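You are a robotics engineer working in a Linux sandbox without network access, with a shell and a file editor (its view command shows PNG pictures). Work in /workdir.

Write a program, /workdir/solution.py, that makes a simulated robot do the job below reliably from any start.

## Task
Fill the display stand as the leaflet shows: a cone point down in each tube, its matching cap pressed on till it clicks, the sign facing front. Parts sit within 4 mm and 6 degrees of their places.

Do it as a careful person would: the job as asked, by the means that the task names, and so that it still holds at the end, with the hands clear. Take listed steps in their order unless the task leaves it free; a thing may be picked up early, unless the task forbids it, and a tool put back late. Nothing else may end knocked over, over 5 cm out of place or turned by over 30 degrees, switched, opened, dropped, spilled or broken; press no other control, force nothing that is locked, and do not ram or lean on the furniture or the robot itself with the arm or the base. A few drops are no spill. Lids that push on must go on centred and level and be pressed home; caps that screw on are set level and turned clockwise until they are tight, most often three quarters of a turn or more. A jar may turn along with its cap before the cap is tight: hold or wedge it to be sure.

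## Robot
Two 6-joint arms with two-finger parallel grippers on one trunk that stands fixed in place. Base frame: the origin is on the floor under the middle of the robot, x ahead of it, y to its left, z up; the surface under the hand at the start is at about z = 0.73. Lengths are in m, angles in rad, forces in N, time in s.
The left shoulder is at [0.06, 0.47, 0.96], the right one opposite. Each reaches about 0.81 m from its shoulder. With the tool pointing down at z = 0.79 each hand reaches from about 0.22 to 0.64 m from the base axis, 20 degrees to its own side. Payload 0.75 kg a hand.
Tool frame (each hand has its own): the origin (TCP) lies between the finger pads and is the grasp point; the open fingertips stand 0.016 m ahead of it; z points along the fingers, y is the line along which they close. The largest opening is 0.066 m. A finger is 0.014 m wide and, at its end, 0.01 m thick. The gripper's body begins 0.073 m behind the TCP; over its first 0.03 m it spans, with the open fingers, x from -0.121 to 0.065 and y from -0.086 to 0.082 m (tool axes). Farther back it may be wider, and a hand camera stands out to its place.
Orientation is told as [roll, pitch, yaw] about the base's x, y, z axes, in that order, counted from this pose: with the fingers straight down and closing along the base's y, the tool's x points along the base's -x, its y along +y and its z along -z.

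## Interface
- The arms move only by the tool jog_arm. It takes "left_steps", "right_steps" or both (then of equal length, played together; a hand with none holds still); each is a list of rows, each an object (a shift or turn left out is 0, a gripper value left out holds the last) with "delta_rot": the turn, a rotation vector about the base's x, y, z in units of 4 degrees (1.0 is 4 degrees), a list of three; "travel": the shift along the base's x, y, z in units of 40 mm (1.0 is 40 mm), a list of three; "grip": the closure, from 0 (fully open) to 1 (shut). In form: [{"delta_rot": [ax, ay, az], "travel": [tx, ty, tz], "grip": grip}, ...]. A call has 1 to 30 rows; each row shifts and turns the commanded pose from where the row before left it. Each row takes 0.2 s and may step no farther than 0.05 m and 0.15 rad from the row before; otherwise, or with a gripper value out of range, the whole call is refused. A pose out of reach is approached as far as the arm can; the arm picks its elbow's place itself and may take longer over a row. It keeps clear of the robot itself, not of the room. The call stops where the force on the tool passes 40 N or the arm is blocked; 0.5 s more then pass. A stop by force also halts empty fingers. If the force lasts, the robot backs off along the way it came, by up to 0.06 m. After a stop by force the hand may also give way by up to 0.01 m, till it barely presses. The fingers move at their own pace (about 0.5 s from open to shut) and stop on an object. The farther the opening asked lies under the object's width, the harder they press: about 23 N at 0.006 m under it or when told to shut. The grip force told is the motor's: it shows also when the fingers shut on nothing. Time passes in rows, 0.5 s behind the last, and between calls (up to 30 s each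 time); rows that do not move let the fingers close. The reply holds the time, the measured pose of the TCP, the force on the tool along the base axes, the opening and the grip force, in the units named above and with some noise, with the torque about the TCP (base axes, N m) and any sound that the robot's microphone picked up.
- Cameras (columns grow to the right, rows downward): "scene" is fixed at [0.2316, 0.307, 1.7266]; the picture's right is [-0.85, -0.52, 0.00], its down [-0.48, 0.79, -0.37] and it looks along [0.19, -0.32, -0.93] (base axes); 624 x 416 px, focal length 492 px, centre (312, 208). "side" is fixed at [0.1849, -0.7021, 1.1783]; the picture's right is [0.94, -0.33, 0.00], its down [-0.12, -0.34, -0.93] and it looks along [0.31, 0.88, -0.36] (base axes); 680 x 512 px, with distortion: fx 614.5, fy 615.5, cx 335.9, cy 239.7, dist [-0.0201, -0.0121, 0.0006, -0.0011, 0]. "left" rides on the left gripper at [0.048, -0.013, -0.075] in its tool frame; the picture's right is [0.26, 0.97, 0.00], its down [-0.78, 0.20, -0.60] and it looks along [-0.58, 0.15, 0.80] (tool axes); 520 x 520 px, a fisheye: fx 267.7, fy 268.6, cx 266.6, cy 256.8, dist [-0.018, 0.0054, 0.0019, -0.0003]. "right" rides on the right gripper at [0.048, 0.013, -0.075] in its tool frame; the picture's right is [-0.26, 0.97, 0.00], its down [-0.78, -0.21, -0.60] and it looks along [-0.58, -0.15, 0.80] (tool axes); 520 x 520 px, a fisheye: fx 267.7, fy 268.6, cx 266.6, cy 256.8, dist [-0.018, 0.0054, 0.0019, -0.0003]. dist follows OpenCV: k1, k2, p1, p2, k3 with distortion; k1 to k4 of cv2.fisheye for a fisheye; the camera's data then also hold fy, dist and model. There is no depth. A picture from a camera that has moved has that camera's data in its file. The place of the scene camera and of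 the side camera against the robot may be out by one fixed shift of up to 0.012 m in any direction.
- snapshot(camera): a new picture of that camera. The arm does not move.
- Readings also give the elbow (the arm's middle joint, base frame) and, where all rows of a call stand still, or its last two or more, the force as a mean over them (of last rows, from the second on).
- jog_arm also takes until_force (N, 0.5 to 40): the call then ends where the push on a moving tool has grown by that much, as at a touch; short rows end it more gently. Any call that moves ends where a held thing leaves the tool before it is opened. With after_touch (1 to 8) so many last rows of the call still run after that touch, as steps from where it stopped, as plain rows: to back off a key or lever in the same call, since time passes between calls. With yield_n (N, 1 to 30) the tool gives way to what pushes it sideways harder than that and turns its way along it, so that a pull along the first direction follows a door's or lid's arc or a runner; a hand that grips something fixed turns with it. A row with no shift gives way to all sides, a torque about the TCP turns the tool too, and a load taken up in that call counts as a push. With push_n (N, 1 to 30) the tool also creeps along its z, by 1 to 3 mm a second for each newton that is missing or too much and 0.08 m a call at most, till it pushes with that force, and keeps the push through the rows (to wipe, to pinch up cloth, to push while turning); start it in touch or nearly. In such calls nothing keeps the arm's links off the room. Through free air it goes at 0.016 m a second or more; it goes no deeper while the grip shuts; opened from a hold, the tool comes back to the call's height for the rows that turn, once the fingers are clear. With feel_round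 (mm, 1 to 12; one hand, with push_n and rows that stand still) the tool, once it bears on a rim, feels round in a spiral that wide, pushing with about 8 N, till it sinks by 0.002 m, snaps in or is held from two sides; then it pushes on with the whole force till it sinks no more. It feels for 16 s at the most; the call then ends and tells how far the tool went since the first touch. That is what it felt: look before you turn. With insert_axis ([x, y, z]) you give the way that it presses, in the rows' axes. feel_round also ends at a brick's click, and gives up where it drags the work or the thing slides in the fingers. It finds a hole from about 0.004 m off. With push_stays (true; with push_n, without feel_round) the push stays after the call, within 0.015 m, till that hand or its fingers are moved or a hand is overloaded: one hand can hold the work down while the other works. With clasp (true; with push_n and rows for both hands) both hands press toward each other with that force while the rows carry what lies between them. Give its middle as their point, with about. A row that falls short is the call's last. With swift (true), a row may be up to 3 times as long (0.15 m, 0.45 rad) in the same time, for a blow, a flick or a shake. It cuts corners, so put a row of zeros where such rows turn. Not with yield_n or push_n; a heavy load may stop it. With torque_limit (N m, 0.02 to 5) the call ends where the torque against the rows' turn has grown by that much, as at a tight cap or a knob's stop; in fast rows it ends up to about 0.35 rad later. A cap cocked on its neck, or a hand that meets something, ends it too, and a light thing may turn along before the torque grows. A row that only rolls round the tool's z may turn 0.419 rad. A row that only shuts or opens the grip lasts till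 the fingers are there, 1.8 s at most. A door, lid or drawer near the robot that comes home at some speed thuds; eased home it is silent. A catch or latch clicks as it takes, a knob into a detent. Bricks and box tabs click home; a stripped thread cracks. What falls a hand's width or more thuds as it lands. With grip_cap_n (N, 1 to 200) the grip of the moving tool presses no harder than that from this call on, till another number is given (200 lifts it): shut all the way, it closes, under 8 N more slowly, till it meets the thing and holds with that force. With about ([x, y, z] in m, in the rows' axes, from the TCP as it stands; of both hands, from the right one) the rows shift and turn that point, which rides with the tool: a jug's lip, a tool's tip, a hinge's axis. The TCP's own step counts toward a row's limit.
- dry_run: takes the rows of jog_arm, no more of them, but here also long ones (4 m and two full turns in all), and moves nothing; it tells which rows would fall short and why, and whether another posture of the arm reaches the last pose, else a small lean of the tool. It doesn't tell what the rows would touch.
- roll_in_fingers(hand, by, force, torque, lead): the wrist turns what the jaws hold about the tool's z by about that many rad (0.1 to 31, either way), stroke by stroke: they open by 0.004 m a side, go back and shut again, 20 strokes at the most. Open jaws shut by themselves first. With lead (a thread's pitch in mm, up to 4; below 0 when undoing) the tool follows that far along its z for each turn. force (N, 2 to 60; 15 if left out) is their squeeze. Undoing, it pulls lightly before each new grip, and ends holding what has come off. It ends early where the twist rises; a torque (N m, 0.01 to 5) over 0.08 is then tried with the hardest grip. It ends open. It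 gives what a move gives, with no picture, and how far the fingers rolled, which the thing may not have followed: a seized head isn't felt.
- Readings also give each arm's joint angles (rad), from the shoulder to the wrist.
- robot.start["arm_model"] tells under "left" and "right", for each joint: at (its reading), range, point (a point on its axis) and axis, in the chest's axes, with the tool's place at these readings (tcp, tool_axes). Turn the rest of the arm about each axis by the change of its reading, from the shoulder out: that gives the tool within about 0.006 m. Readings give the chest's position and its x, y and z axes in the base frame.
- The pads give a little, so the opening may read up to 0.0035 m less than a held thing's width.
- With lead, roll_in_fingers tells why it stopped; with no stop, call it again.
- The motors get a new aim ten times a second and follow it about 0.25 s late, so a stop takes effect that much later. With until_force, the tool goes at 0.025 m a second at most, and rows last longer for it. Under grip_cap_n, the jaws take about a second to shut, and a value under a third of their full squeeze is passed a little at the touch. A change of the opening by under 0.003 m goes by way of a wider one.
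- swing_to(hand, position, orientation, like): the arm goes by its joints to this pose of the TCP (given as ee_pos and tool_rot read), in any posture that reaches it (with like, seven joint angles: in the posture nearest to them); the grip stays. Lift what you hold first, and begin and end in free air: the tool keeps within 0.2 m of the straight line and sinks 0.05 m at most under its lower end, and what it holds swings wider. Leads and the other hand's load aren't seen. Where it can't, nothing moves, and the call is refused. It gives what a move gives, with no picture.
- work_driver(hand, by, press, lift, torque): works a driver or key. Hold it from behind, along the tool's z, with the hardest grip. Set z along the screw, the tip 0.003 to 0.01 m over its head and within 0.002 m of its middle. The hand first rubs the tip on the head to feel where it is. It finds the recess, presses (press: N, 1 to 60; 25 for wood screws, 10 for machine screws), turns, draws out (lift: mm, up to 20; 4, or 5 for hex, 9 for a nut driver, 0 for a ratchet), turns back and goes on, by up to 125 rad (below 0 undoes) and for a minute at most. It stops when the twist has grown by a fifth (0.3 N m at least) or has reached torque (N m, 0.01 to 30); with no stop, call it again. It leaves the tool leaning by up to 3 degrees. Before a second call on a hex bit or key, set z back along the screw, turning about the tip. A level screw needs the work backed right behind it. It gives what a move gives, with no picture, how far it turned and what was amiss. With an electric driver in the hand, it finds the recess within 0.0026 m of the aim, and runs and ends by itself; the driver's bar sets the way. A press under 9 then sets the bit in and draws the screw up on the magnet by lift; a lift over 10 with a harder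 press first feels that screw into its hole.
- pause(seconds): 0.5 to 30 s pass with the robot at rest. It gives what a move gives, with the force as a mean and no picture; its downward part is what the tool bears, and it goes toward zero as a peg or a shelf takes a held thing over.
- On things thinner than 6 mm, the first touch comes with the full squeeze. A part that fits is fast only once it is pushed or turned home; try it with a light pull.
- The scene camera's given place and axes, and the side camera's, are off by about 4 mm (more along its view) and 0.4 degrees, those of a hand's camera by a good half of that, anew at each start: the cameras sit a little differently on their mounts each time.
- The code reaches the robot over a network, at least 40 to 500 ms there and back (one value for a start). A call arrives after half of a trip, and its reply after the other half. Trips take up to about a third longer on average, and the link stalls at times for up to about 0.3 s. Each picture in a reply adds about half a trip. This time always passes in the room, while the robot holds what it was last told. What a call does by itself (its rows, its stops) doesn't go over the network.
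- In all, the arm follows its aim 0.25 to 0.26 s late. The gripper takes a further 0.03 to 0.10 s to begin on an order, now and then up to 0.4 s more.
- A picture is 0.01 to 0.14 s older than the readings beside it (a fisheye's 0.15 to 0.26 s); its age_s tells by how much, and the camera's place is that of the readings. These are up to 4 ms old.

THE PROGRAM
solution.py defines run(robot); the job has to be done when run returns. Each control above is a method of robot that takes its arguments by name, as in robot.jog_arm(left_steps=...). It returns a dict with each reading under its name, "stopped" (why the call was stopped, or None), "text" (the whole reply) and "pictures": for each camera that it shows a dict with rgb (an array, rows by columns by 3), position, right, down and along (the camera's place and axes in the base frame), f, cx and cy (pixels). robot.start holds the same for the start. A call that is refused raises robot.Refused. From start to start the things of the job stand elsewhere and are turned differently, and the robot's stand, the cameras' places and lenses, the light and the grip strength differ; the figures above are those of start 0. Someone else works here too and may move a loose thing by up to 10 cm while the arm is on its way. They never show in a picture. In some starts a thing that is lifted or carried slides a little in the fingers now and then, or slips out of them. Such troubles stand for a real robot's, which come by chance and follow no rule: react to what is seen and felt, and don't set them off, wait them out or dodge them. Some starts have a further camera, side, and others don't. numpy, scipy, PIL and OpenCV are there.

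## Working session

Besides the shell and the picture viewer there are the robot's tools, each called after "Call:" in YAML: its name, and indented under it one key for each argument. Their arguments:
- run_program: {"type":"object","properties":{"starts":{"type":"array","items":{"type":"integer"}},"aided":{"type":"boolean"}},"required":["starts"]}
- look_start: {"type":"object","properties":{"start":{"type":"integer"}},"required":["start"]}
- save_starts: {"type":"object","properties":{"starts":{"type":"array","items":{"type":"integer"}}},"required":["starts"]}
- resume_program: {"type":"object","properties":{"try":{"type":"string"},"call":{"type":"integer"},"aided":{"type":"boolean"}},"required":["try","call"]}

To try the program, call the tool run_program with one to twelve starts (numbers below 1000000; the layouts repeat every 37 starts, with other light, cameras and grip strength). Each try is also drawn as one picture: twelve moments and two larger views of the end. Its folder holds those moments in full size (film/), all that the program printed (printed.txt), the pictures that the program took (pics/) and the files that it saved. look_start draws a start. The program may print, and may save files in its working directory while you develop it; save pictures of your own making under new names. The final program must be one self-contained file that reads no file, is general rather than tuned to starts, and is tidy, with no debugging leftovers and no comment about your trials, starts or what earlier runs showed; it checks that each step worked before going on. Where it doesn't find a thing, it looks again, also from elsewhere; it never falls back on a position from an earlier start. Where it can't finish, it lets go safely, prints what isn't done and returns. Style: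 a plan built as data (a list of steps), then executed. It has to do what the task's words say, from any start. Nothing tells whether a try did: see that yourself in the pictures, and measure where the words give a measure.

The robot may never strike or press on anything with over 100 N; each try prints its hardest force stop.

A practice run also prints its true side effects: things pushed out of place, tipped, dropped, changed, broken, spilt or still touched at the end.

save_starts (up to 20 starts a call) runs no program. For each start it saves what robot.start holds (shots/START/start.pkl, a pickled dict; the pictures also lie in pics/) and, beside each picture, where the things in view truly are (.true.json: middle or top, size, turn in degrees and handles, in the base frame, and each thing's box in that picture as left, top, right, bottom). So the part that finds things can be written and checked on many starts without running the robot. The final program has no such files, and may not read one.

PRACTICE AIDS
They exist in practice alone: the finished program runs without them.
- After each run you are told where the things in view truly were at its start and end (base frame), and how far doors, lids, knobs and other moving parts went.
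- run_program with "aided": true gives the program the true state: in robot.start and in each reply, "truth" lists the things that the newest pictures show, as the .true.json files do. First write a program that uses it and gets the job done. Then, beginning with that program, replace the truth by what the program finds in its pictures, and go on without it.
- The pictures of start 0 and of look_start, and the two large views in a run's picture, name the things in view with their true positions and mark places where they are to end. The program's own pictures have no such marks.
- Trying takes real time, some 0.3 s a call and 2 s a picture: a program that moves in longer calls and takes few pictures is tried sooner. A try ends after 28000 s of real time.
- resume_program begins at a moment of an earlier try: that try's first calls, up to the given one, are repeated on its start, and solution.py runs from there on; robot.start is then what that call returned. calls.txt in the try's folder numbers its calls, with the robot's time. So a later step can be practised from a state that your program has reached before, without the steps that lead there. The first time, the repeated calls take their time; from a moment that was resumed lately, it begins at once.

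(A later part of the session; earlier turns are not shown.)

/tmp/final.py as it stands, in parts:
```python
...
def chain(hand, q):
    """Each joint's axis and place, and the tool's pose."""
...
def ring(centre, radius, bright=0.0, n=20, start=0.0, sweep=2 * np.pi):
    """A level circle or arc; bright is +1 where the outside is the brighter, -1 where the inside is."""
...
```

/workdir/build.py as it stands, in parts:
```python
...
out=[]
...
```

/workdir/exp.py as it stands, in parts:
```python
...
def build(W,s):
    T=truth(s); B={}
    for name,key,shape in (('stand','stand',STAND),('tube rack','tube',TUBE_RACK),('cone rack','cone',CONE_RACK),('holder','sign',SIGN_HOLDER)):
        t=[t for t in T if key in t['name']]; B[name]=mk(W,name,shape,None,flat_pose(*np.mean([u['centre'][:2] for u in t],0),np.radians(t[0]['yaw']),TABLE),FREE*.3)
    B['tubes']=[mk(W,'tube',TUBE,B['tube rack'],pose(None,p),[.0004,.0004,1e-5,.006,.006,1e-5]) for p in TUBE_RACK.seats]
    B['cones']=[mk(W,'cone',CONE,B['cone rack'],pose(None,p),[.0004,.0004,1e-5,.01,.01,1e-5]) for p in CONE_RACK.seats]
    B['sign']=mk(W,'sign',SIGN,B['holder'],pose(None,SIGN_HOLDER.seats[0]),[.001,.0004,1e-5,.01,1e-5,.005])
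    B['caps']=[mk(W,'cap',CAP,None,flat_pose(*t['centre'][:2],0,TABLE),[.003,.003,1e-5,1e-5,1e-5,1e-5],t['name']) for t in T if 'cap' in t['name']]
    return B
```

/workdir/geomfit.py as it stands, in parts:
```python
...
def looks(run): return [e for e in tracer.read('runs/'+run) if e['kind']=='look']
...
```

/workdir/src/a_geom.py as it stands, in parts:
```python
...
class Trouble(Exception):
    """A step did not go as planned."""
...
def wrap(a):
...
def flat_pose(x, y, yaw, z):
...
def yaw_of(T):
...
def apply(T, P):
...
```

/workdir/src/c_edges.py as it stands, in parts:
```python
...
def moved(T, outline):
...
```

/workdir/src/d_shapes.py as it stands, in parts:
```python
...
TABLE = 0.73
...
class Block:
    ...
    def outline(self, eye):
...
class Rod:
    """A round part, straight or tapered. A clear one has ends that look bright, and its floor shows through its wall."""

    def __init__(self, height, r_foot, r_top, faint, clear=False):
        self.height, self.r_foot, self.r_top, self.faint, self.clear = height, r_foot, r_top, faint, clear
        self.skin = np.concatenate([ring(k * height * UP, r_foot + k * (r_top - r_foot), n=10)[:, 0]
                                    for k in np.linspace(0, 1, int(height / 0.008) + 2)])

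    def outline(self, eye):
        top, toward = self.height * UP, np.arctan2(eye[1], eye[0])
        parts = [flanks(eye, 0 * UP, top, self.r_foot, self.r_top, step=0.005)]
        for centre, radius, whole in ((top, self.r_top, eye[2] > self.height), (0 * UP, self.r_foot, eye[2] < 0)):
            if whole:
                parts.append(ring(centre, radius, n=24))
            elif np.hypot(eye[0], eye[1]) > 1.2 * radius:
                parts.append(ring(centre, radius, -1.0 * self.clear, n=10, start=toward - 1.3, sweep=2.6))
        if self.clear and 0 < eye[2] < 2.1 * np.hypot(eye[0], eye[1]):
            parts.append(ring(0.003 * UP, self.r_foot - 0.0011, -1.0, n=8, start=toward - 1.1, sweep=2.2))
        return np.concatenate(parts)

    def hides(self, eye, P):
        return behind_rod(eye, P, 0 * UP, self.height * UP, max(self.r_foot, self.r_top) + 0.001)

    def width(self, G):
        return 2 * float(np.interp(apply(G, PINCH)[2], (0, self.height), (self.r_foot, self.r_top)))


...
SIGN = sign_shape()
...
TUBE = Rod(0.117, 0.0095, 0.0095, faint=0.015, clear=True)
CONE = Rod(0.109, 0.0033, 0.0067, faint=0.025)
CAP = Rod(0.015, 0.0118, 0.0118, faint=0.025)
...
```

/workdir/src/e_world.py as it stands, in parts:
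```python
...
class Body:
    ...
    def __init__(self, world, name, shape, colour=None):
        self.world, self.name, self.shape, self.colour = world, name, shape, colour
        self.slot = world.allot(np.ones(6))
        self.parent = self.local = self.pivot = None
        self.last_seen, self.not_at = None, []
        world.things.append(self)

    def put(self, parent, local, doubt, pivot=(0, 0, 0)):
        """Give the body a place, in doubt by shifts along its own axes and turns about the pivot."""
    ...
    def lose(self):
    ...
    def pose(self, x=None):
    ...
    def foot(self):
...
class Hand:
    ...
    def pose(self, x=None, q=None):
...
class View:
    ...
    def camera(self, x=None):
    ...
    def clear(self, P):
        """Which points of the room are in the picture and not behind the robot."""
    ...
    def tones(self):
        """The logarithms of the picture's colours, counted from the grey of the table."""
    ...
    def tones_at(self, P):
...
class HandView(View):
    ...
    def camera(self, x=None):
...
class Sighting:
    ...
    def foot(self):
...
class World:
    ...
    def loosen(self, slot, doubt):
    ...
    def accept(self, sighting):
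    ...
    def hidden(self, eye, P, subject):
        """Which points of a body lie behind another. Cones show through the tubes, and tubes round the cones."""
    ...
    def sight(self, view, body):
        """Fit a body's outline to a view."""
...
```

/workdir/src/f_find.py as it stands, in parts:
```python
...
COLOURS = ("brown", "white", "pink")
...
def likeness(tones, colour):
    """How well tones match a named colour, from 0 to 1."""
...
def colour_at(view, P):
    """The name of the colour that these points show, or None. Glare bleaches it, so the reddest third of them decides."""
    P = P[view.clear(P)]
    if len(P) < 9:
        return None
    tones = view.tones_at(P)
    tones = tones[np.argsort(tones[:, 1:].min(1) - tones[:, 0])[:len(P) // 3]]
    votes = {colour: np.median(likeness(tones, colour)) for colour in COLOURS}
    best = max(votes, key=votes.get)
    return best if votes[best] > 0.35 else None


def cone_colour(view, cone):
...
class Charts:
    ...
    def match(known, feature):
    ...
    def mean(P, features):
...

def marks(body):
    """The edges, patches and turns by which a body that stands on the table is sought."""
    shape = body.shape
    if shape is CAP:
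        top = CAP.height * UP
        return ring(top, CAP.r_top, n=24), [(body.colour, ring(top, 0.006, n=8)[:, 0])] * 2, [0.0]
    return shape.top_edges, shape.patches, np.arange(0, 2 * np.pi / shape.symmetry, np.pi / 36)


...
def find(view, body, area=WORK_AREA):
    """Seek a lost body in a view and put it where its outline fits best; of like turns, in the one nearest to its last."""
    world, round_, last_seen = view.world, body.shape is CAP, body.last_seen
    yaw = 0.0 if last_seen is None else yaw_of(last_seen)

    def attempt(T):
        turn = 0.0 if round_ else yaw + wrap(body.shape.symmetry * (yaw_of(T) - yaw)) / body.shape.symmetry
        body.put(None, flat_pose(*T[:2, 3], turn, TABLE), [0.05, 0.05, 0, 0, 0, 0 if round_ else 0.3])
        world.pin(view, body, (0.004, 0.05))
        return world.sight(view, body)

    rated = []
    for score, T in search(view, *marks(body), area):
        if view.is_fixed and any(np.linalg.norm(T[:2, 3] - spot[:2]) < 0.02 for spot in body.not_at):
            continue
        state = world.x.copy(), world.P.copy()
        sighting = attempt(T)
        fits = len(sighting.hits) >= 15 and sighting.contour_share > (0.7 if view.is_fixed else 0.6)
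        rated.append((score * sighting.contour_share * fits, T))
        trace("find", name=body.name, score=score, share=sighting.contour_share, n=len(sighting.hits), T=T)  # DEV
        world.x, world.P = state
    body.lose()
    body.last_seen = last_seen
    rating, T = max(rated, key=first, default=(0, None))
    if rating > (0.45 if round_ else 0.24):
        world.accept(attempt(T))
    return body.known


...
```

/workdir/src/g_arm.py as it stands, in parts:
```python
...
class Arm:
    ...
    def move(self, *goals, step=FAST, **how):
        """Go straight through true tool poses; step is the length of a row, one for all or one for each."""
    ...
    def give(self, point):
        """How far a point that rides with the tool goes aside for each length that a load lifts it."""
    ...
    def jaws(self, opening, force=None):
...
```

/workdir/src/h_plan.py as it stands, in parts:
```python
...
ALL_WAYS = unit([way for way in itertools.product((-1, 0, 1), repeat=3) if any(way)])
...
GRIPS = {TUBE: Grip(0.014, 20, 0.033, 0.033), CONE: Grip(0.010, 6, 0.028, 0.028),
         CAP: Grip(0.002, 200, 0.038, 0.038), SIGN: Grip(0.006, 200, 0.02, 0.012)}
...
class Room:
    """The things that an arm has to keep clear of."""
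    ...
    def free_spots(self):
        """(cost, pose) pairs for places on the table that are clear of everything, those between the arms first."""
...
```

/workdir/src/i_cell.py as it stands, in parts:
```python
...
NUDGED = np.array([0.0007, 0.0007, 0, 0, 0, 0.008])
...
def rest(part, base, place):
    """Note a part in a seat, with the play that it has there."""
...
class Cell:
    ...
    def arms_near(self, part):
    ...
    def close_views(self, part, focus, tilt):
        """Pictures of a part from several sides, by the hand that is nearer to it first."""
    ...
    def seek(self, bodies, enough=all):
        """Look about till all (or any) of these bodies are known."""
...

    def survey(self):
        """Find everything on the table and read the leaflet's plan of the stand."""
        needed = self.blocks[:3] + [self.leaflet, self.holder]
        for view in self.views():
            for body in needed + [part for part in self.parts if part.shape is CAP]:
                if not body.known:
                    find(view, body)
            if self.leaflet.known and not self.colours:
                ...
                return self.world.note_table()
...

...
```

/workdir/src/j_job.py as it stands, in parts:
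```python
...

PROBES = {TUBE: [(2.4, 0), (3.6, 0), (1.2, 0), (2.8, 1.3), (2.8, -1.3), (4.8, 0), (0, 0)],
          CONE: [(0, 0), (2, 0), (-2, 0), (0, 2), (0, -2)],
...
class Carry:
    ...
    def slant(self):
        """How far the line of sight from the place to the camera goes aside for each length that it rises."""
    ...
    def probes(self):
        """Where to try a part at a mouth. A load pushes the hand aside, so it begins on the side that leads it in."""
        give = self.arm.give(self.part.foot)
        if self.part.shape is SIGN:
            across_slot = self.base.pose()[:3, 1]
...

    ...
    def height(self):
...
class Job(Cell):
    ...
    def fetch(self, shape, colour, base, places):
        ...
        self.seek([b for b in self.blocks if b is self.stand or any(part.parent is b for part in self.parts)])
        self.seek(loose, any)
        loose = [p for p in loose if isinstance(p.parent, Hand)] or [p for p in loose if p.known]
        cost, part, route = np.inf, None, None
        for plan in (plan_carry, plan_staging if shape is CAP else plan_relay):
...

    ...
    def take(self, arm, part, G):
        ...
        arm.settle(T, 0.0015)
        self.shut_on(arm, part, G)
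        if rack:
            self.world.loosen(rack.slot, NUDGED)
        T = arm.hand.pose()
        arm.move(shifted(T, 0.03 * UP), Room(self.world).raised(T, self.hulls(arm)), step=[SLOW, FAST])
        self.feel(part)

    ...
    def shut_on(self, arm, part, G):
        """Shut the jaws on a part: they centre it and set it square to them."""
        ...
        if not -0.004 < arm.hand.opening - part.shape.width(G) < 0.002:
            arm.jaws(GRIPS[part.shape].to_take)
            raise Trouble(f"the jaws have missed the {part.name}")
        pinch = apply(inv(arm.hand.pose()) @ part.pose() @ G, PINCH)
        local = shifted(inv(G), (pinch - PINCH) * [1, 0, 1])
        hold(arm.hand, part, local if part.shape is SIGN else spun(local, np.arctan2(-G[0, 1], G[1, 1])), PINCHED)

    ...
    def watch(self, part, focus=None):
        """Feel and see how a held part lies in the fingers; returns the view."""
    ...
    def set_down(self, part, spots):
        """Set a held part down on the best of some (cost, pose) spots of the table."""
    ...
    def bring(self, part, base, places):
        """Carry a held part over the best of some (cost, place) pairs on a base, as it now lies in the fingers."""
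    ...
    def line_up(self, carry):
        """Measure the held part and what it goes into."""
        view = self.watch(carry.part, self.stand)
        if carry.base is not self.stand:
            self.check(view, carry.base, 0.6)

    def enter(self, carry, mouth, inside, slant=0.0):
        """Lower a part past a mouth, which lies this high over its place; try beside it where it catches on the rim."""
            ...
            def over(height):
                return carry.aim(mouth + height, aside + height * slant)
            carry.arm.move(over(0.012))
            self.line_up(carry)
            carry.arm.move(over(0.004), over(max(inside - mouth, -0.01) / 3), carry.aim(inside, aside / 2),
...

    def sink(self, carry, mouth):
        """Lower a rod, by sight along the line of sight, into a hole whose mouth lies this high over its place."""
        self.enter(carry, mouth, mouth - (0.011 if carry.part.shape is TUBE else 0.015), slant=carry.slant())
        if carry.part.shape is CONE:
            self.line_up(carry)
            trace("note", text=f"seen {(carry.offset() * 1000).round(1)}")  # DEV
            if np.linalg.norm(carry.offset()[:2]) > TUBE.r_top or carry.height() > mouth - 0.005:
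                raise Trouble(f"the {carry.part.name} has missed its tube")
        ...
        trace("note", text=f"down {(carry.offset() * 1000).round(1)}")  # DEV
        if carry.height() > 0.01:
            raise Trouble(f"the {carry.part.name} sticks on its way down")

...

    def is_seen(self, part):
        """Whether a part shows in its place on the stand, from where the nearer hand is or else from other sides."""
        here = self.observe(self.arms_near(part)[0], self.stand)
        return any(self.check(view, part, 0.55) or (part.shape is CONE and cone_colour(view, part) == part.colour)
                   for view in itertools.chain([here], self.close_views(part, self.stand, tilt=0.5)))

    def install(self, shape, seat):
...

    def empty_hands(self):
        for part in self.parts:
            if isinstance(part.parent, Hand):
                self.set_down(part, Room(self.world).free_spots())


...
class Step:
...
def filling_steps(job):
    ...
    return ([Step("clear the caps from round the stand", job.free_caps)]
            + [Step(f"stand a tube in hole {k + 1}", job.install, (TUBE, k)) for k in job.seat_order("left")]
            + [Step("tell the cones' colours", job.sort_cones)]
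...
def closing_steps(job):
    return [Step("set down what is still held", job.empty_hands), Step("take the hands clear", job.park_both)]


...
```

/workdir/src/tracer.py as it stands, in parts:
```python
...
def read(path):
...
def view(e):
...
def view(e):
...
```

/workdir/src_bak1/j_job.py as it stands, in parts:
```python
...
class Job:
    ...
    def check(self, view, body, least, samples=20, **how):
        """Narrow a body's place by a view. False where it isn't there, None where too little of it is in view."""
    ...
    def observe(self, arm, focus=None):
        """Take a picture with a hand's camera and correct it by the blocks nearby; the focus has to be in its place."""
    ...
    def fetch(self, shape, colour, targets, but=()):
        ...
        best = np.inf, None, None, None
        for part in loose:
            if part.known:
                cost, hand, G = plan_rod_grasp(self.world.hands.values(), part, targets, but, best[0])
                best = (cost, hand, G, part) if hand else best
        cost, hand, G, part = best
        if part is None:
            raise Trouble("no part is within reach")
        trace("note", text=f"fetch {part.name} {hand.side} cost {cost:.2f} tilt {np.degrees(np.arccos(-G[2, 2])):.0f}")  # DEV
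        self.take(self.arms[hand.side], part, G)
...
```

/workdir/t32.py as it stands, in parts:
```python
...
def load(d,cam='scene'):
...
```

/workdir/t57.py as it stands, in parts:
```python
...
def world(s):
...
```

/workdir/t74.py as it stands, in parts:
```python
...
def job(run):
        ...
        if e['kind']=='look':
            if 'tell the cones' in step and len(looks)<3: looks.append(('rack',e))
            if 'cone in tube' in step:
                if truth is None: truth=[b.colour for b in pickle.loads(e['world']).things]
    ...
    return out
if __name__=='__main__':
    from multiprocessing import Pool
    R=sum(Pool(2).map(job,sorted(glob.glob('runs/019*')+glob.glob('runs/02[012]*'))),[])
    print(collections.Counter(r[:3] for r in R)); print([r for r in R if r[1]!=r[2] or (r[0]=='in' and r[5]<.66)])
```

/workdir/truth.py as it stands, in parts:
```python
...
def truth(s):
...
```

```bash
cd /workdir && cat exp.py src/tracer.py build.py && cat > t75.py <<'EOF'
from exp import *
import tracer,builtins,pickle,collections
builtins.trace=lambda *a,**k:None
def feats(V,c):
    W=V.world
    s=W.sight(V,c)
    pts=s.points[:len(s.hits)]
    top=pts[:,2]>CONE.height-0.001
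    if s.contour_share>.55 and s.surprise<5 and len(s.hits)>=20: W.accept(s)
    flank = np.concatenate([ring(z * UP, 0.043 * z, n=6) for z in np.linspace(0.07, 0.1, 5)])[:,0]
    hollow = np.concatenate([ring(CONE.height * UP, radius, n=8) for radius in (0.0015, 0.004)])[:,0]
    T=[]
    for P in (flank,hollow):
        P=apply(c.pose(),P); P=P[~W.hidden(V.camera()[:3,3],P,c)]; P=P[V.clear(P)]
        T.append(V.tones_at(P) if len(P) else np.zeros((0,3)))
    return dict(cs=s.contour_share,sh=s.share,n=len(s.hits),top=s.hits[top].mean() if top.any() else np.nan,sur=s.surprise,flank=T[0],hollow=T[1])
def job(run):
    L=tracer.read(run); out=[]; step=''; truth=None; looks=[]
    for i,e in enumerate(L):
        if e['kind']=='note' and e['text'].startswith('=='): step=e['text']
        if e['kind']=='look':
            if 'tell the cones' in step and sum(k=='rack' for k,_ in looks)<3: looks.append(('rack',e))
            nxt=next((x for x in L[i+1:] if x['kind'] in('look','note')),None)
            last=nxt and nxt['kind']=='note' and nxt['text'].startswith('==')
            if 'cone in tube' in step:
                if truth is None: truth=[b.colour for b in pickle.loads(e['world']).things]
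                if last: looks.append(('in',e))
            if 'stand a tube' in step and last: looks.append(('empty',e))
    if truth is None and run.endswith('152') and looks:
        W=pickle.loads([e for k,e in looks if k=='rack'][0]['world']); truth=[None if b.name!='cone' else 'white' if b.foot[0]<.47 else 'pink' if b.foot[0]<.52 else 'brown' for b in W.things]
    if truth is None: return []
    for kind,e in looks:
        W,V=tracer.view(e)
        for b in W.bodies:
            if b.name==('cone rack' if kind=='rack' else 'stand'): W.accept(W.sight(V,b))
        h=W.hands[e['side']].pose()[:3,3]
        cs=[b for b in W.bodies if b.name=='cone']
        if kind=='in': cs=[min([c for c in cs if c.parent.name=='tube'],key=lambda c:np.linalg.norm(c.top-h))]
        if kind=='empty':
            t=min([c for c in W.bodies if c.name=='tube' and c.parent.name=='stand'],key=lambda c:np.linalg.norm(c.top-h))
            W.accept(W.sight(V,t)); cs=cs[:1]; rest(cs[0],t,CONE_IN_TUBE)
        for c in cs:
            out.append(dict(kind=kind,col=None if kind=='empty' else truth[W.things.index(c)],run=run[5:8]+run[-3:],k=e['n'],**feats(V,c)))
    return out
if __name__=='__main__':
    from multiprocessing import Pool
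    R=sum(Pool(2).map(job,sorted(glob.glob('runs/019*')+glob.glob('runs/02[012]*'))),[])
    pickle.dump(R,open('t75.pkl','wb'))
    for key in sorted({(r['kind'],str(r['col'])) for r in R}):
        S=[r for r in R if (r['kind'],str(r['col']))==key]
        print(key,len(S),*[f+str(np.nanpercentile([r[f] for r in S],[0,3,10,50,90,97,100]).round(2)) for f in('cs','sh','top')])
EOF
time python t75.py
```

```text
import sys; sys.path.insert(0,'/workdir'); sys.path.insert(0,'/workdir/src')
from dev import *
import tracer
from h_plan import *
from truth import truth
def layout(robot):
    T=robot.start['truth']; T=T['things'] if isinstance(T,dict) else T
    c=[t for t in T if 'sign' in t['name']][0]['centre']
    return min(range(37),key=lambda s:np.linalg.norm(np.array([t for t in truth(s) if 'sign' in t['name']][0]['centre'])-c))
def mk(W,name,shape,parent,local,doubt,colour=None):
    b=Body(W,name,shape,colour); b.put(parent,local,doubt); return b
FREE=np.array([.01,.01,0,0,0,.05])
def build(W,s):
    T=truth(s); B={}
    for name,key,shape in (('stand','stand',STAND),('tube rack','tube',TUBE_RACK),('cone rack','cone',CONE_RACK),('holder','sign',SIGN_HOLDER)):
        t=[t for t in T if key in t['name']]; B[name]=mk(W,name,shape,None,flat_pose(*np.mean([u['centre'][:2] for u in t],0),np.radians(t[0]['yaw']),TABLE),FREE*.3)
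    B['tubes']=[mk(W,'tube',TUBE,B['tube rack'],pose(None,p),[.0004,.0004,1e-5,.006,.006,1e-5]) for p in TUBE_RACK.seats]
    B['cones']=[mk(W,'cone',CONE,B['cone rack'],pose(None,p),[.0004,.0004,1e-5,.01,.01,1e-5]) for p in CONE_RACK.seats]
    B['sign']=mk(W,'sign',SIGN,B['holder'],pose(None,SIGN_HOLDER.seats[0]),[.001,.0004,1e-5,.01,1e-5,.005])
    B['caps']=[mk(W,'cap',CAP,None,flat_pose(*t['centre'][:2],0,TABLE),[.003,.003,1e-5,1e-5,1e-5,1e-5],t['name']) for t in T if 'cap' in t['name']]
    return B
import pickle,copy,numpy as np,cv2,os,builtins
N=[0]; OUT=[None]; T0=[0]
def log(t):
    if OUT[0] is None: OUT[0]=open('log.txt','w',buffering=1)
    OUT[0].write(t+'\n')
def r1(v): return ' '.join('%.1f'%x for x in v)
def trace(kind,**d):
    arm=d.pop('arm',None)
    if arm is not None:
        T0[0]=arm.reply.get('t')
        d.update(side=arm.side,q=arm.hand.q.copy(),opening=arm.hand.opening,T=arm.hand.pose(),t=arm.reply.get('t'),trim=arm.trim.copy(),way=arm.way.copy(),command=arm.command.copy())
        if kind=='jog':
            d['reply']={k:v for k,v in arm.reply.items() if k not in('pictures',)}
            if arm.reply.get('heard') or arm.reply['stopped']: log('   heard %s stopped %s'%(arm.reply.get('heard'),arm.reply['stopped']))
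            if 'grip' in d['rows'][-1] and len(d['rows'])==1: log('   jaws %.1f F %.1f'%(1000*arm.hand.opening,arm.squeeze))
    if kind=='move': log('   move %s t%.0f miss %s%s w%.1f'%(arm.side[0],T0[0],r1(d['miss'][:3]*1000),' T' if d['touching'] else '',1000*arm.hand.opening))
    if kind in('look','room'):
        if kind=='room': v=d.pop('view'); p=v.picture; W=v.world; d['slot']=v.slot
        else: p=d.pop('picture'); W=arm.world
        d['world']=pickle.dumps(W); d['n']=N[0]; log('  look %d %s'%(N[0],d.get('side','room'))); N[0]+=1
        d['pic']=copy.copy(p); d['pic'].rgb=None; d['png']=cv2.imencode('.png',p.rgb)[1]
    if kind=='sight':
        s=d['sighting']; log('    %s %.2f(%.2f)/%d s%.1f x %s'%(d['name'],s.share,s.contour_share,len(s.hits),s.surprise,r1(s.x[d['slot']]*1000))); return
    if kind=='find': log('    find %s %.2f*%.2f/%d at %s'%(d['name'],d['score'],d['share'],d['n'],d['T'][:2,3].round(3))); return
    if kind=='note': log(d['text']+' (t%.0f)'%T0[0])
    d['kind']=kind
    with open('trace.pkl','ab') as f: pickle.dump(d,f)
builtins.trace=trace
def read(path):
    L=[]
    with open(path+'/trace.pkl','rb') as f:
        while True:
            try: L.append(pickle.load(f))
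            except (EOFError,pickle.UnpicklingError): return L
def view(e):
    import e_world,d_shapes
    W=pickle.loads(e['world']); p=e['pic']; p.rgb=cv2.imdecode(e['png'],1)
    return W,(e_world.HandView(W.hands[e['side']],p) if e['kind']=='look' else e_world.View(W,p,e['slot']))
_view=view
def view(e):
    W,V=_view(e)
    for b in W.things:
        if not hasattr(b,'pivot'): b.pivot=np.zeros(3); b.not_at=[]
        if not hasattr(b,'last_seen'): b.last_seen=None
    return W,V
import glob,re,sys
out=[]
for f in sorted(glob.glob('/workdir/src/[a-z]_*.py')):
    L=[l for l in open(f).read().splitlines() if not l.rstrip().endswith('# DEV')]
    out.append('\n'.join(L).strip('\n'))
s='\n\n\n'.join(out)+'\n'
s=re.sub(r'\n{4,}','\n\n\n',s)
assert 'trace(' not in s and 'DEV' not in s
open(sys.argv[1] if len(sys.argv)>1 else '/workdir/solution.py','w').write(s)
print(len(s.splitlines()),'lines, longest',max(map(len,s.splitlines())))multiprocessing.pool.RemoteTraceback: 
"""
Traceback (most recent call last):
  File "/workdir/t75.py", line 41, in job
    W.accept(W.sight(V,t)); cs=cs[:1]; rest(cs[0],t,CONE_IN_TUBE)
                                       ^^^^
NameError: name 'rest' is not defined
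"""

The above exception was the direct cause of the following exception:

Traceback (most recent call last):
  File "/workdir/t75.py", line 47, in <module>
    R=sum(Pool(2).map(job,sorted(glob.glob('runs/019*')+glob.glob('runs/02[012]*'))),[])
          ~~~~~~~~~~~^^^^^^^^^^^^^^^^^^^^^^^^^^^^^^^^^^^^^^^^^^^^^^^^^^^^^^^^^^^^^^^
NameError: name 'rest' is not defined

real	0m2.669s
user	0m2.735s
sys	0m0.757s
```

```bash
cd /workdir && sed -i 's/^import tracer,builtins,pickle,collections/from j_job import *\nimport tracer,builtins,pickle,collections/' t75.py && time python t75.py
```

```text
multiprocessing.pool.RemoteTraceback: 
"""
Traceback (most recent call last):
  File "/workdir/t75.py", line 31, in job
    W=pickle.loads([e for k,e in looks if k=='rack'][0]['world']); truth=[None if b.name!='cone' else 'white' if b.foot[0]<.47 else 'pink' if b.foot[0]<.52 else 'brown' for b in W.things]
                   ~~~~~~~~~~~~~~~~~~~~~~~~~~~~~~~~~^^^
IndexError: list index out of range
"""

The above exception was the direct cause of the following exception:

Traceback (most recent call last):
  File "/workdir/t75.py", line 48, in <module>
    R=sum(Pool(2).map(job,sorted(glob.glob('runs/019*')+glob.glob('runs/02[012]*'))),[])
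          ~~~~~~~~~~~^^^^^^^^^^^^^^^^^^^^^^^^^^^^^^^^^^^^^^^^^^^^^^^^^^^^^^^^^^^^^^^
IndexError: list index out of range

real	1m19.790s
user	2m21.438s
sys	0m3.521s
```

```bash
cd /workdir && sed -i "s/if truth is None and run.endswith('152') and looks:/if truth is None and run.endswith('152') and any(k=='rack' for k,_ in looks):/" t75.py && time python t75.py
```

```text
('empty', 'None') 258 cs[0.22 0.32 0.35 0.47 0.59 0.64 0.68] sh[0.2  0.34 0.38 0.48 0.61 0.66 0.7 ] top[0.04 0.17 0.25 0.42 0.58 0.67 0.75]
('in', 'brown') 82 cs[0.55 0.64 0.74 0.87 0.95 0.97 0.99] sh[0.58 0.65 0.71 0.84 0.94 0.96 0.98] top[0.38 0.46 0.54 0.79 0.92 0.98 1.  ]
('in', 'pink') 84 cs[0.61 0.71 0.77 0.9  0.98 1.   1.  ] sh[0.64 0.73 0.77 0.89 0.96 1.   1.  ] top[0.46 0.52 0.62 0.83 1.   1.   1.  ]
('in', 'white') 84 cs[0.52 0.67 0.76 0.96 1.   1.   1.  ] sh[0.54 0.68 0.77 0.95 1.   1.   1.  ] top[0.67 0.73 0.79 0.92 1.   1.   1.  ]
('rack', 'brown') 90 cs[0.64 0.71 0.8  0.94 1.   1.   1.  ] sh[0.65 0.69 0.8  0.95 1.   1.   1.  ] top[0.58 0.62 0.75 0.96 1.   1.   1.  ]
('rack', 'pink') 90 cs[0.72 0.81 0.87 0.98 1.   1.   1.  ] sh[0.7  0.75 0.86 0.96 1.   1.   1.  ] top[0.38 0.51 0.75 0.92 1.   1.   1.  ]
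('rack', 'white') 90 cs[0.75 0.9  0.96 0.98 0.99 1.   1.  ] sh[0.75 0.87 0.93 0.96 0.98 1.   1.  ] top[0.58 0.76 0.83 0.92 0.96 1.   1.  ]
real	1m17.155s
user	2m26.818s
sys	0m2.408s
```

```bash
cd /workdir && cat > t76.py <<'EOF'
from exp import *
import pickle,collections
R=pickle.load(open('t75.pkl','rb'))
def ab(t):
    r,g,b=t.T; return np.c_[r-(g+b)/2,0.866*(g-b),(r+g+b)/3]
def cur(t,share=3):
    if len(t)<9: return None,np.nan,np.nan
    t=t[np.argsort(t[:,1:].min(1)-t[:,0])[:len(t)//share]]
    v={c:np.median(likeness(t,c)) for c in COLOURS}; b=max(v,key=v.get)
    A=np.median(ab(t),0)
    return (b if v[b]>.35 else None),np.hypot(*A[:2]),np.arctan2(A[1],A[0])
for key in sorted({(r['kind'],str(r['col'])) for r in R}):
    S=[r for r in R if (r['kind'],str(r['col']))==key]
    for nm,f in(('both',lambda r:np.r_[r['flank'],r['hollow']]),('flank',lambda r:r['flank'])):
        X=[cur(f(r)) for r in S]
        print(key,nm,dict(collections.Counter(x[0] for x in X)),'sat',np.nanpercentile([x[1] for x in X],[0,3,10,50,90,97,100]).round(2),'hue',np.nanpercentile([x[2] for x in X],[3,50,97]).round(2))
EOF
python t76.py
```

```text
('empty', 'None') both {'white': 239, 'brown': 15, 'pink': 1, None: 3} sat [0.01 0.02 0.03 0.05 0.1  0.23 0.3 ] hue [-3.1   1.56  3.07]
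('empty', 'None') flank {'white': 253, 'brown': 3, None: 2} sat [0.   0.02 0.03 0.06 0.1  0.12 0.26] hue [-3.08  2.14  3.08]
('in', 'brown') both {'brown': 81, 'white': 1} sat [0.05 0.68 0.78 0.9  1.06 1.17 1.31] hue [0.57 0.6  0.64]
('in', 'brown') flank {'brown': 81, 'white': 1} sat [0.05 0.23 0.3  0.35 0.4  0.74 0.88] hue [0.51 0.57 0.63]
('in', 'pink') both {'pink': 84} sat [0.57 0.62 0.68 0.77 0.91 0.95 0.96] hue [-0.43 -0.38 -0.34]
('in', 'pink') flank {'pink': 84} sat [0.26 0.28 0.3  0.34 0.58 0.77 0.8 ] hue [-0.52 -0.4  -0.32]
('in', 'white') both {'white': 68, 'brown': 16} sat [0.06 0.07 0.07 0.1  0.15 0.17 0.25] hue [0.52 0.61 0.8 ]
('in', 'white') flank {'white': 83, 'brown': 1} sat [0.01 0.02 0.03 0.04 0.08 0.12 0.18] hue [0.5  0.84 2.15]
('rack', 'brown') both {'brown': 90} sat [0.71 0.72 0.75 0.85 0.97 1.08 1.17] hue [0.59 0.61 0.64]
('rack', 'brown') flank {'brown': 89, None: 1} sat [0.25 0.37 0.66 0.7  0.76 0.79 0.8 ] hue [0.58 0.61 0.76]
('rack', 'pink') both {'pink': 90} sat [0.53 0.62 0.65 0.75 0.82 0.84 0.86] hue [-0.43 -0.4  -0.37]
('rack', 'pink') flank {'pink': 85, 'white': 4, None: 1} sat [0.13 0.15 0.36 0.47 0.52 0.53 0.54] hue [-1.42 -0.44 -0.37]
('rack', 'white') both {'white': 90} sat [0.02 0.04 0.06 0.08 0.1  0.11 0.12] hue [0.53 0.63 1.86]
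('rack', 'white') flank {'white': 90} sat [0.01 0.01 0.02 0.05 0.1  0.15 0.17] hue [-2.71  0.62  1.39]
```

```bash
cd /workdir && cat > t77.py <<'EOF'
from exp import *
from j_job import *
import tracer,builtins,pickle,collections,re
builtins.trace=lambda *a,**k:None
def job(run):
    L=tracer.read(run); out=[]
    cols={}
    for e in L:
        if e['kind']=='note':
            m=re.match(r'== put a (\w+) cone in tube (\d)',e['text'])
            if m: cols[int(m[2])-1]=m[1]
    if len(cols)<6: return []
    rooms=[e for e in L if e['kind']=='room' and e['n']<2]
    e1=next(e for e in L if e['kind']=='look'); W1=pickle.loads(e1['world'])
    for e in rooms:
        W,V=tracer.view(e); lf=[b for b in W.things if b.name=='leaflet'][0]
        if not lf.known: find(V,lf)
        if not lf.known: out.append((e['n'],'nf',0,0,0)); continue
        for k,P in enumerate(LEAFLET.dots[:, None] + 0.003 * ALL_WAYS):
            P=apply(lf.pose(),P); P=P[V.clear(P)]
            if len(P)<9: continue
            t=V.tones_at(P); t=np.median(t[np.argsort(t[:,1:].min(1)-t[:,0])[:len(P)//3]],0)
            out.append((e['n'],cols[k],np.ptp(t),t.mean(),np.arctan2(.866*(t[1]-t[2]),t[0]-t[1:].mean())))
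    return out
if __name__=='__main__':
    from multiprocessing import Pool
    R=sum(Pool(2).map(job,sorted(glob.glob('runs/01[789]*')+glob.glob('runs/02[012]*'))),[])
    for key in sorted({r[:2] for r in R}):
        S=np.array([r[2:] for r in R if r[:2]==key]); print(key,len(S),np.percentile(S,[0,3,50,97,100],axis=0).T.round(2).tolist())
    R=pickle.load(open('t75.pkl','rb'))
    for key in sorted({(r['kind'],str(r['col'])) for r in R}):
        X=[]
        for r in R:
            if (r['kind'],str(r['col']))==key:
                t=np.r_[r['flank'],r['hollow']]
                if len(t)>=9: X.append(np.ptp(np.median(t[np.argsort(t[:,1:].min(1)-t[:,0])[:len(t)//3]],0)))
        print(key,np.percentile(X,[0,2,50,98,100]).round(2))
EOF
time python t77.py
```

```text
(0, 'brown') 84 [[0.64, 0.66, 0.76, 0.92, 0.96], [-1.42, -1.26, -0.89, -0.61, -0.51], [0.41, 0.42, 0.47, 0.53, 0.54]]
(0, 'pink') 84 [[0.64, 0.66, 0.73, 0.78, 0.79], [-0.61, -0.54, -0.26, 0.11, 0.18], [-0.5, -0.48, -0.42, -0.36, -0.34]]
(0, 'white') 84 [[0.02, 0.03, 0.08, 0.12, 0.13], [-0.23, -0.15, 0.13, 0.5, 0.55], [0.55, 0.63, 0.75, 1.45, 1.87]]
('empty', 'None') [0.01 0.02 0.05 0.28 0.35]
('in', 'brown') [0.06 0.77 1.05 1.35 1.51]
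('in', 'pink') [0.66 0.69 0.88 1.11 1.11]
('in', 'white') [0.06 0.07 0.11 0.2  0.29]
('rack', 'brown') [0.82 0.83 0.99 1.25 1.4 ]
('rack', 'pink') [0.6  0.71 0.87 0.97 1.  ]
('rack', 'white') [0.02 0.04 0.09 0.13 0.14]
real	1m53.056s
user	3m16.049s
sys	0m9.582s
```

```bash
cd /workdir && cat > t78.py <<'EOF'
import glob,re,numpy as np,sys
seen=[];down={'tube':[],'cone':[]}
for f in sorted(sum([glob.glob(f'runs/{r}*/log.txt') for r in sys.argv[1].split(',')],[])):
    k=None
    for l in open(f):
        if l.startswith('=='): k='cone' if 'cone in' in l else 'tube'
        m=re.match(r'(seen|down) \[(.*?)\]',l)
        if m:
            v=np.array(m[2].split(),float)
            (seen if m[1]=='seen' else down[k]).append((*v,f[5:8]+f[-11:-8]))
print('seen',sorted([(round(np.hypot(*s[:2]),1),s[3]) for s in seen])[-12:],len(seen))
for k,v in down.items(): print(k,sorted([(s[2],s[3]) for s in v])[-10:],len(v))
EOF
python t78.py 019,020,021,022 | sed 's/np.float64//g'; grep -n "cone\|TROUBLE\|heard\|seen\|down" runs/022_start170/log.txt | sed -n '/missed\|thud\|catches/,+3p' | head -40
```

```text
seen [((4.0), '020134'), ((4.1), '020124'), ((4.6), '020148'), ((4.7), '020131'), ((4.8), '020131'), ((5.5), '020124'), ((6.8), '020134'), ((8.0), '020125'), ((8.2), '022170'), ((8.5), '020147'), ((9.1), '020118'), ((11.3), '022170')] 251
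tube [((3.8), '021154'), ((4.1), '020134'), ((4.6), '020118'), ((4.6), '020125'), ((5.1), '020124'), ((5.4), '021149'), ((6.2), '020125'), ((7.0), '020134'), ((9.5), '020124'), ((11.5), '020134')] 204
cone [((2.5), '021149'), ((2.5), '022167'), ((2.7), '022163'), ((2.9), '020123'), ((2.9), '022132'), ((3.0), '021153'), ((3.0), '022134'), ((3.1), '022163'), ((4.1), '020124'), ((7.9), '022170')] 180
509:TROUBLE the cone has missed its tube (t429)
511:fetch cone cost 0.01 right tilt 17 at [-1.  0. 96.] (t431)
515:    cone 0.52(0.54)/58 s1.2 x -1.6 0.1 -0.5 22.3 36.5 -0.0
516:    SWUNG [ -3.  -1.   1.  10. -34.  -3.] cone 0.78(0.82)/59 s2.1 x 0.1 -0.4 0.1 -10.5 -33.6 -0.0
535:   heard thud stopped None
539:    cone 0.58(0.55)/57 s1.5 x 0.1 1.0 -0.1 9.8 -33.2 -0.0
597:   heard snap stopped None
644:   heard snap stopped None
```

```bash
cd /workdir && grep -h "TROUBLE" runs/0{1[2-9],2*}_*/log.txt | sed 's/ (t.*//; s/\(brown\|pink\|white\) //' | sort | uniq -c | sort -rn; grep -l "slipped" runs/*/log.txt; grep -c "SLID" runs/0{19,2*}_*/log.txt | grep -v ":0"; ls runs | wc -l; ls runs | sed 's/_.*//' | uniq -c | tr '\n' ' '
```

```text
     55 TROUBLE no part can be brought to its place
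     15 TROUBLE the cap is not where it was
     12 TROUBLE the sign catches on the rim
     10 TROUBLE there is no clear way
      9 TROUBLE the tube catches on the rim
      9 TROUBLE the stand is not where it was
      7 TROUBLE the tube rack is not where it was
      7 TROUBLE the tube is not seen in the other hand
      5 TROUBLE there is no room to set the tube down
      5 TROUBLE the cones' colours can't be told
      5 TROUBLE the cap has not clicked
      4 TROUBLE the tube has slid in the fingers
      4 TROUBLE the tube has missed its hole
      4 TROUBLE the tube catches on the rim of its hole
      4 TROUBLE the jaws have missed the cap
      4 TROUBLE the cap catches on the rim
      4 TROUBLE the arm fell short
      4 TROUBLE not found: cap
      3 TROUBLE the sign has slid in the fingers
      3 TROUBLE no part is within reach
      2 TROUBLE the sign won't stand upright
      1 TROUBLE the tube is not in its place
      1 TROUBLE the jaws have missed the tube
      1 TROUBLE the cone is not in its place
      1 TROUBLE the cone has missed its tube
runs/019_start100/log.txt:5
runs/019_start101/log.txt:8
runs/019_start102/log.txt:13
runs/019_start103/log.txt:12
runs/019_start104/log.txt:11
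runs/019_start105/log.txt:10
runs/019_start106/log.txt:6
runs/019_start107/log.txt:5
runs/019_start108/log.txt:9
runs/019_start109/log.txt:18
runs/019_start110/log.txt:4
runs/019_start111/log.txt:5
runs/020_start118/log.txt:9
runs/020_start121/log.txt:5
runs/020_start123/log.txt:18
runs/020_start124/log.txt:23
runs/020_start125/log.txt:14
runs/020_start129/log.txt:19
runs/020_start131/log.txt:15
runs/020_start132/log.txt:8
runs/020_start134/log.txt:31
runs/020_start145/log.txt:16
runs/020_start147/log.txt:20
runs/020_start148/log.txt:18
runs/021_start151/log.txt:1
93
      1 003       1 004       3 005       1 006       1 007       2 008       2 009       1 010       1 011      12 012       3 013       1 014       1 015       4 016       5 017       6 018      12 019      12 020      12 021      12 022 
```

```bash
cd /workdir && rm -rf src_bak4 && cp -r src src_bak4 && cat > ed.py <<'EOF'
def sub(f,a,b):
    p='/workdir/src/'+f; s=open(p).read(); assert s.count(a)==1,(f,s.count(a),a[:60]); open(p,'w').write(s.replace(a,b))
EOF
cat > e1.py <<'EOF'
from ed import sub
sub('f_find.py','''    tones = tones[np.argsort(tones[:, 1:].min(1) - tones[:, 0])[:len(P) // 3]]
    votes = {colour: np.median(likeness(tones, colour)) for colour in COLOURS}
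    best = max(votes, key=votes.get)
    return best if votes[best] > 0.35 else None
''','''    tone = np.median(tones[np.argsort(tones[:, 1:].min(1) - tones[:, 0])[:len(P) // 3]], 0)
    if np.ptp(tone) < 0.45:
        return "white"
    return next((colour for colour in ("brown", "pink") if likeness(tone, colour) > 0.35), None)
''')
sub('j_job.py','''PROBES = {TUBE: [(2.4, 0), (3.6, 0), (1.2, 0), (2.8, 1.3), (2.8, -1.3), (4.8, 0), (0, 0)],''',
'''PROBES = {TUBE: [(2.4, 0), (3.7, 0), (1.1, 0), (3.1, 1.3), (3.1, -1.3), (1.7, 1.3), (1.7, -1.3), (4.8, 0), (0, 0)],''')
sub('j_job.py','''        give = self.arm.give(self.part.foot)
''','''        give = -self.slant() if self.part.shape is TUBE else self.arm.give(self.part.foot)
''')
sub('j_job.py','''            carry.arm.move(over(0.012))
''','''            carry.arm.move(over(0.026), over(0.012), step=[FAST, SLOW])
''')
sub('j_job.py','''        self.enter(carry, mouth, mouth - (0.011 if carry.part.shape is TUBE else 0.015), slant=carry.slant())
        if carry.part.shape is CONE:
''','''        is_cone = carry.part.shape is CONE
        self.enter(carry, mouth, mouth - (0.015 if is_cone else 0.011), slant=carry.slant())
        if is_cone:
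''')
sub('j_job.py','''> TUBE.r_top or carry.height()''','''> 0.0065 or carry.height()''')
sub('j_job.py','''        if carry.height() > 0.01:
''','''        if carry.height() > (0.006 if is_cone else 0.01):
''')
sub('j_job.py','''    def is_seen(self, part):
        """Whether a part shows in its place on the stand, from where the nearer hand is or else from other sides."""
        here = self.observe(self.arms_near(part)[0], self.stand)
        return any(self.check(view, part, 0.55) or (part.shape is CONE and cone_colour(view, part) == part.colour)
                   for view in itertools.chain([here], self.close_views(part, self.stand, tilt=0.5)))
''','''    def shows(self, view, part):
        """Whether a view shows a part in its place. An empty tube looks white too, so a white cone needs a sharp outline."""
        if part.shape is not CONE:
            return self.check(view, part, 0.55)
        is_sharp = self.check(view, part, 0.72)
        return cone_colour(view, part) == part.colour and (is_sharp or part.colour != "white")

    def is_seen(self, part):
        """Whether a part shows on the stand, from where the nearer hand is or else from other sides."""
        here = self.observe(self.arms_near(part)[0], self.stand)
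        return any(self.shows(view, part) for view in itertools.chain([here], self.close_views(part, self.stand, tilt=0.5)))
''')
EOF
python e1.py && cat src/a_geom.py | sed -n 1,149p
```

```text
"""Fill the display stand: tubes, cones, caps and sign, in the leaflet's order."""
import contextlib
import itertools
from dataclasses import dataclass
from functools import cached_property, lru_cache

import cv2
import numpy as np
from scipy import ndimage, optimize
from scipy.spatial import ConvexHull, cKDTree
from scipy.spatial.transform import Rotation


class Trouble(Exception):
    """A step did not go as planned."""


# ---------------------------------------------------------------- geometry

UP = np.array([0.0, 0.0, 1.0])
TOOL_DOWN = np.diag([-1.0, 1.0, -1.0])


def first(items):
    return items[0]


def unit(v):
    v = np.asarray(v, float)
    return v / np.maximum(np.linalg.norm(v, axis=-1, keepdims=True), 1e-12)


def wrap(a):
    return (a + np.pi) % (2 * np.pi) - np.pi


def rot(v):
    return cv2.Rodrigues(np.asarray(v, float))[0]


def rotvec(R):
    return Rotation.from_matrix(R).as_rotvec()


def pose(R=None, p=(0, 0, 0)):
    T = np.eye(4)
    if R is not None:
        T[:3, :3] = R
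    T[:3, 3] = p
    return T


def flat_pose(x, y, yaw, z):
    return pose(rot([0, 0, yaw]), [x, y, z])


def yaw_of(T):
    return np.arctan2(T[1, 0], T[0, 0])


def inv(T):
    return pose(T[:3, :3].T, -T[:3, :3].T @ T[:3, 3])


def apply(T, P):
    return np.asarray(P, float) @ T[:3, :3].T + T[:3, 3]


def shifted(T, d):
    return pose(T[:3, :3], T[:3, 3] + d)


def nudged(T, v):
    """T shifted by v[:3] and turned about its own origin by v[3:], in the outer axes."""
    return pose(rot(v[3:]) @ T[:3, :3], T[:3, 3] + v[:3])


def gap(A, B):
    """The shift and turn that take A to B."""
    return np.r_[B[:3, 3] - A[:3, 3], rotvec(B[:3, :3] @ A[:3, :3].T)]


def tool_axes(heading, tilt):
    """Fingers pointing along the heading, tilted up from straight down; the jaws close level."""
    return rot([0, 0, heading]) @ rot([0, -tilt, 0]) @ TOOL_DOWN


def nearest_rotation(M):
    U, _, Vt = np.linalg.svd(M)
    return U @ Vt


class Picture:
    """A picture with its lens; T is the camera's pose as the robot tells it."""

    def __init__(self, data):
        self.rgb = np.ascontiguousarray(data["rgb"])
        self.height, self.width = self.rgb.shape[:2]
        self.focal = np.array([data["f"], data.get("fy", data["f"])], float)
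        self.centre = np.array([data["cx"], data["cy"]], float) - 0.5
        self.fisheye = data.get("model") == "fisheye"
        self.dist = np.array(data.get("dist", np.zeros(5)), float)
        axes = np.column_stack([data["right"], data["down"], data["along"]])
        self.T = pose(nearest_rotation(axes), data["position"])

    def _fisheye_radius(self, angle):
        s, k = angle * angle, self.dist
        return angle * (1 + s * (k[0] + s * (k[1] + s * (k[2] + s * k[3]))))

    def _distort(self, xy):
        k1, k2, p1, p2, k3 = self.dist
        x, y = xy[..., 0], xy[..., 1]
        s = np.minimum(x * x + y * y, 1.5)
        g = 1 + s * (k1 + s * (k2 + s * k3))
        return np.stack([x * g + 2 * p1 * x * y + p2 * (s + 2 * x * x),
                         y * g + p1 * (s + 2 * y * y) + 2 * p2 * x * y], -1)

    def pixels(self, P):
        """Pixels of points given in the camera's axes."""
        if self.fisheye:
            r = np.maximum(np.hypot(P[..., 0], P[..., 1]), 1e-9)
            angle = np.minimum(np.arctan2(r, P[..., 2]), 1.6)
            xy = P[..., :2] * (self._fisheye_radius(angle) / r)[..., None]
        else:
            xy = self._distort(P[..., :2] / np.maximum(P[..., 2:], 1e-3))
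        return xy * self.focal + self.centre

    def rays(self, px):
        """Unit rays of pixels, in the camera's axes."""
        xy = (np.asarray(px, float) - self.centre) / self.focal
        if self.fisheye:
            r = np.maximum(np.linalg.norm(xy, axis=-1), 1e-9)
            angle = r.copy()
            for _ in range(5):
                angle = angle + r - self._fisheye_radius(angle)
            return np.concatenate([xy * (np.sin(angle) / r)[..., None], np.cos(angle)[..., None]], -1)
        plain = xy.copy()
        for _ in range(5):
            plain = plain + xy - self._distort(plain)
        return unit(np.concatenate([plain, np.ones_like(plain[..., :1])], -1))

    def project(self, camera, P):
        return self.pixels((np.asarray(P, float) - camera[:3, 3]) @ camera[:3, :3])

    def on_level(self, camera, px, z):
        """Where the rays of pixels meet the level z."""
        d = self.rays(px) @ camera[:3, :3].T
        reach = (z - camera[2, 3]) / np.minimum(d[..., 2], -1e-3)
        return camera[:3, 3] + d * reach[..., None]
```

```bash
cd /workdir && cat > e2.py <<'EOF'
from ed import sub
sub('e_world.py','''        self.last_seen, self.not_at = None, []
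''','''        self.home, self.last_seen, self.not_at = None, None, []
''')
sub('f_find.py','''def marks(body):
    """The edges, patches and turns by which a body that stands on the table is sought."""
    shape = body.shape
    if shape is CAP:
        top = CAP.height * UP
        return ring(top, CAP.r_top, n=24), [(body.colour, ring(top, 0.006, n=8)[:, 0])] * 2, [0.0]
    return shape.top_edges, shape.patches, np.arange(0, 2 * np.pi / shape.symmetry, np.pi / 36)
''','''def resting(shape):
    """How a shape rests on the table, from the point under its middle: tubes and cones lie along x."""
    if shape not in (TUBE, CONE):
        return np.eye(4)
    slope = (shape.r_top - shape.r_foot) / shape.height
    return pose(rot([0, np.pi / 2 - slope, 0]), [-shape.height / 2, 0, shape.r_foot])


def marks(body):
    """The edges, patches and turns by which a body that rests on the table is sought."""
    shape, T = body.shape, resting(body.shape)
    top, turns = shape.height * UP, np.arange(0, 2 * np.pi / shape.symmetry, np.pi / 36)
    if shape is CAP:
        return ring(top, CAP.r_top, n=24), [(body.colour, ring(top, 0.006, n=8)[:, 0])] * 2, [0.0]
    if shape in (TUBE, CONE):
        patches = [(body.colour, apply(T, np.linspace(0.1 * top, 0.95 * top, 12)))] if body.colour else []
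        return moved(T, shape.outline(apply(inv(T), UP))), patches, turns
    return shape.top_edges, shape.patches, turns
''')
sub('f_find.py','''    yaw = 0.0 if last_seen is None else yaw_of(last_seen)

    def attempt(T):
        turn = 0.0 if round_ else yaw + wrap(body.shape.symmetry * (yaw_of(T) - yaw)) / body.shape.symmetry
        body.put(None, flat_pose(*T[:2, 3], turn, TABLE), [0.05, 0.05, 0, 0, 0, 0 if round_ else 0.3])
''','''    yaw, rests = 0.0 if last_seen is None else yaw_of(last_seen), resting(body.shape)
    doubt = np.array([[0.05, 0.05, 0], [0, 0, 0 if round_ else 0.3]]) @ np.abs(rests[:3, :3]).round()

    def attempt(T):
        turn = yaw + wrap(body.shape.symmetry * (yaw_of(T) - yaw)) / body.shape.symmetry
        body.put(None, flat_pose(*T[:2, 3], turn, TABLE) @ rests, doubt.ravel(), pivot=inv(rests)[:3, 3])
''')
sub('d_shapes.py','''and its floor shows through its wall."""

''','''and its floor shows through its wall."""

    symmetry = 1

''')
sub('i_cell.py','''    def survey(self):
''','''    def seek_at_home(self, part):
        """A part that has slipped out just as it was lifted stands in its rack again."""
        rest(part, *part.home)
        view = next(self.close_views(part, part.parent, tilt=0.5), None)
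        if not (view and self.check(view, part, 0.7)):
            part.lose()

    def survey(self):
''')
sub('j_job.py','''        self.seek(loose, any)
        loose = [p for p in loose if isinstance(p.parent, Hand)] or [p for p in loose if p.known]
''','''        for part in loose:
            if part.home and not part.known:
                self.seek_at_home(part)
        if shape is SIGN and not self.sign.known:
            raise Trouble("the sign has fallen, and can't be picked up where it lies flat")
        self.seek(loose, any)
        loose = [p for p in loose if isinstance(p.parent, Hand)] or [p for p in loose if p.known]
''')
sub('j_job.py','''        self.shut_on(arm, part, G)
        if rack:
            self.world.loosen(rack.slot, NUDGED)
''','''        if rack:
            part.home = rack, part.local
            self.world.loosen(rack.slot, NUDGED)
        self.shut_on(arm, part, G)
''')
sub('j_job.py','''            arm.jaws(GRIPS[part.shape].to_take)
            raise Trouble(f"the jaws have missed the {part.name}")
''','''            arm.jaws(GRIPS[part.shape].to_take)
            if not isinstance(part.parent, Hand):
                part.lose()
            raise Trouble(f"the jaws have missed the {part.name}")
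''')
sub('j_job.py','''        view = self.watch(carry.part, self.stand)
        if carry.base is not self.stand:
''','''        view = self.watch(carry.part, carry.base.parent or carry.base)
        if carry.base.parent:
''')
sub('j_job.py','''    def empty_hands(self):
        for part in self.parts:
            if isinstance(part.parent, Hand):
                self.set_down(part, Room(self.world).free_spots())
''','''    def put_back(self):
        """Return the parts that are still held to the racks that they came from."""
        for part in filter(None, map(self.held, self.arms.values())):
            if part.home:
                rack, place = part.home
                carry = self.bring(part, rack, [(0, place)])
                self.sink(carry, rack.shape.height - place[2, 3])
                carry.arm.jaws(GRIPS[part.shape].to_let_go)
                rest(part, rack, place)

    def empty_hands(self):
        for part in filter(None, map(self.held, self.arms.values())):
            self.set_down(part, Room(self.world).free_spots())
''')
sub('j_job.py','''    return [Step("set down what is still held", job.empty_hands), Step("take the hands clear", job.park_both)]
''','''    return [Step("put held parts back in their racks", job.put_back),
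            Step("set down what is still held", job.empty_hands),
            Step("take the hands clear", job.park_both)]
''')
EOF
python e2.py; cat devsol.py; grep -n "def moved" -A6 src/c_edges.py
```

```text
import os; os.environ['OMP_NUM_THREADS']=os.environ['OPENBLAS_NUM_THREADS']='1'
import sys; sys.path.insert(0,'/workdir/src')
import tracer,cv2; cv2.setNumThreads(1)
from j_job import *
51:def moved(T, outline):
52-    out = outline @ T[:3, :3].T
53-    out[:, 0] += T[:3, 3]
54-    return out
55-
56-
57-def behind_box(eye, P, low, high, slack=0.0004):
```

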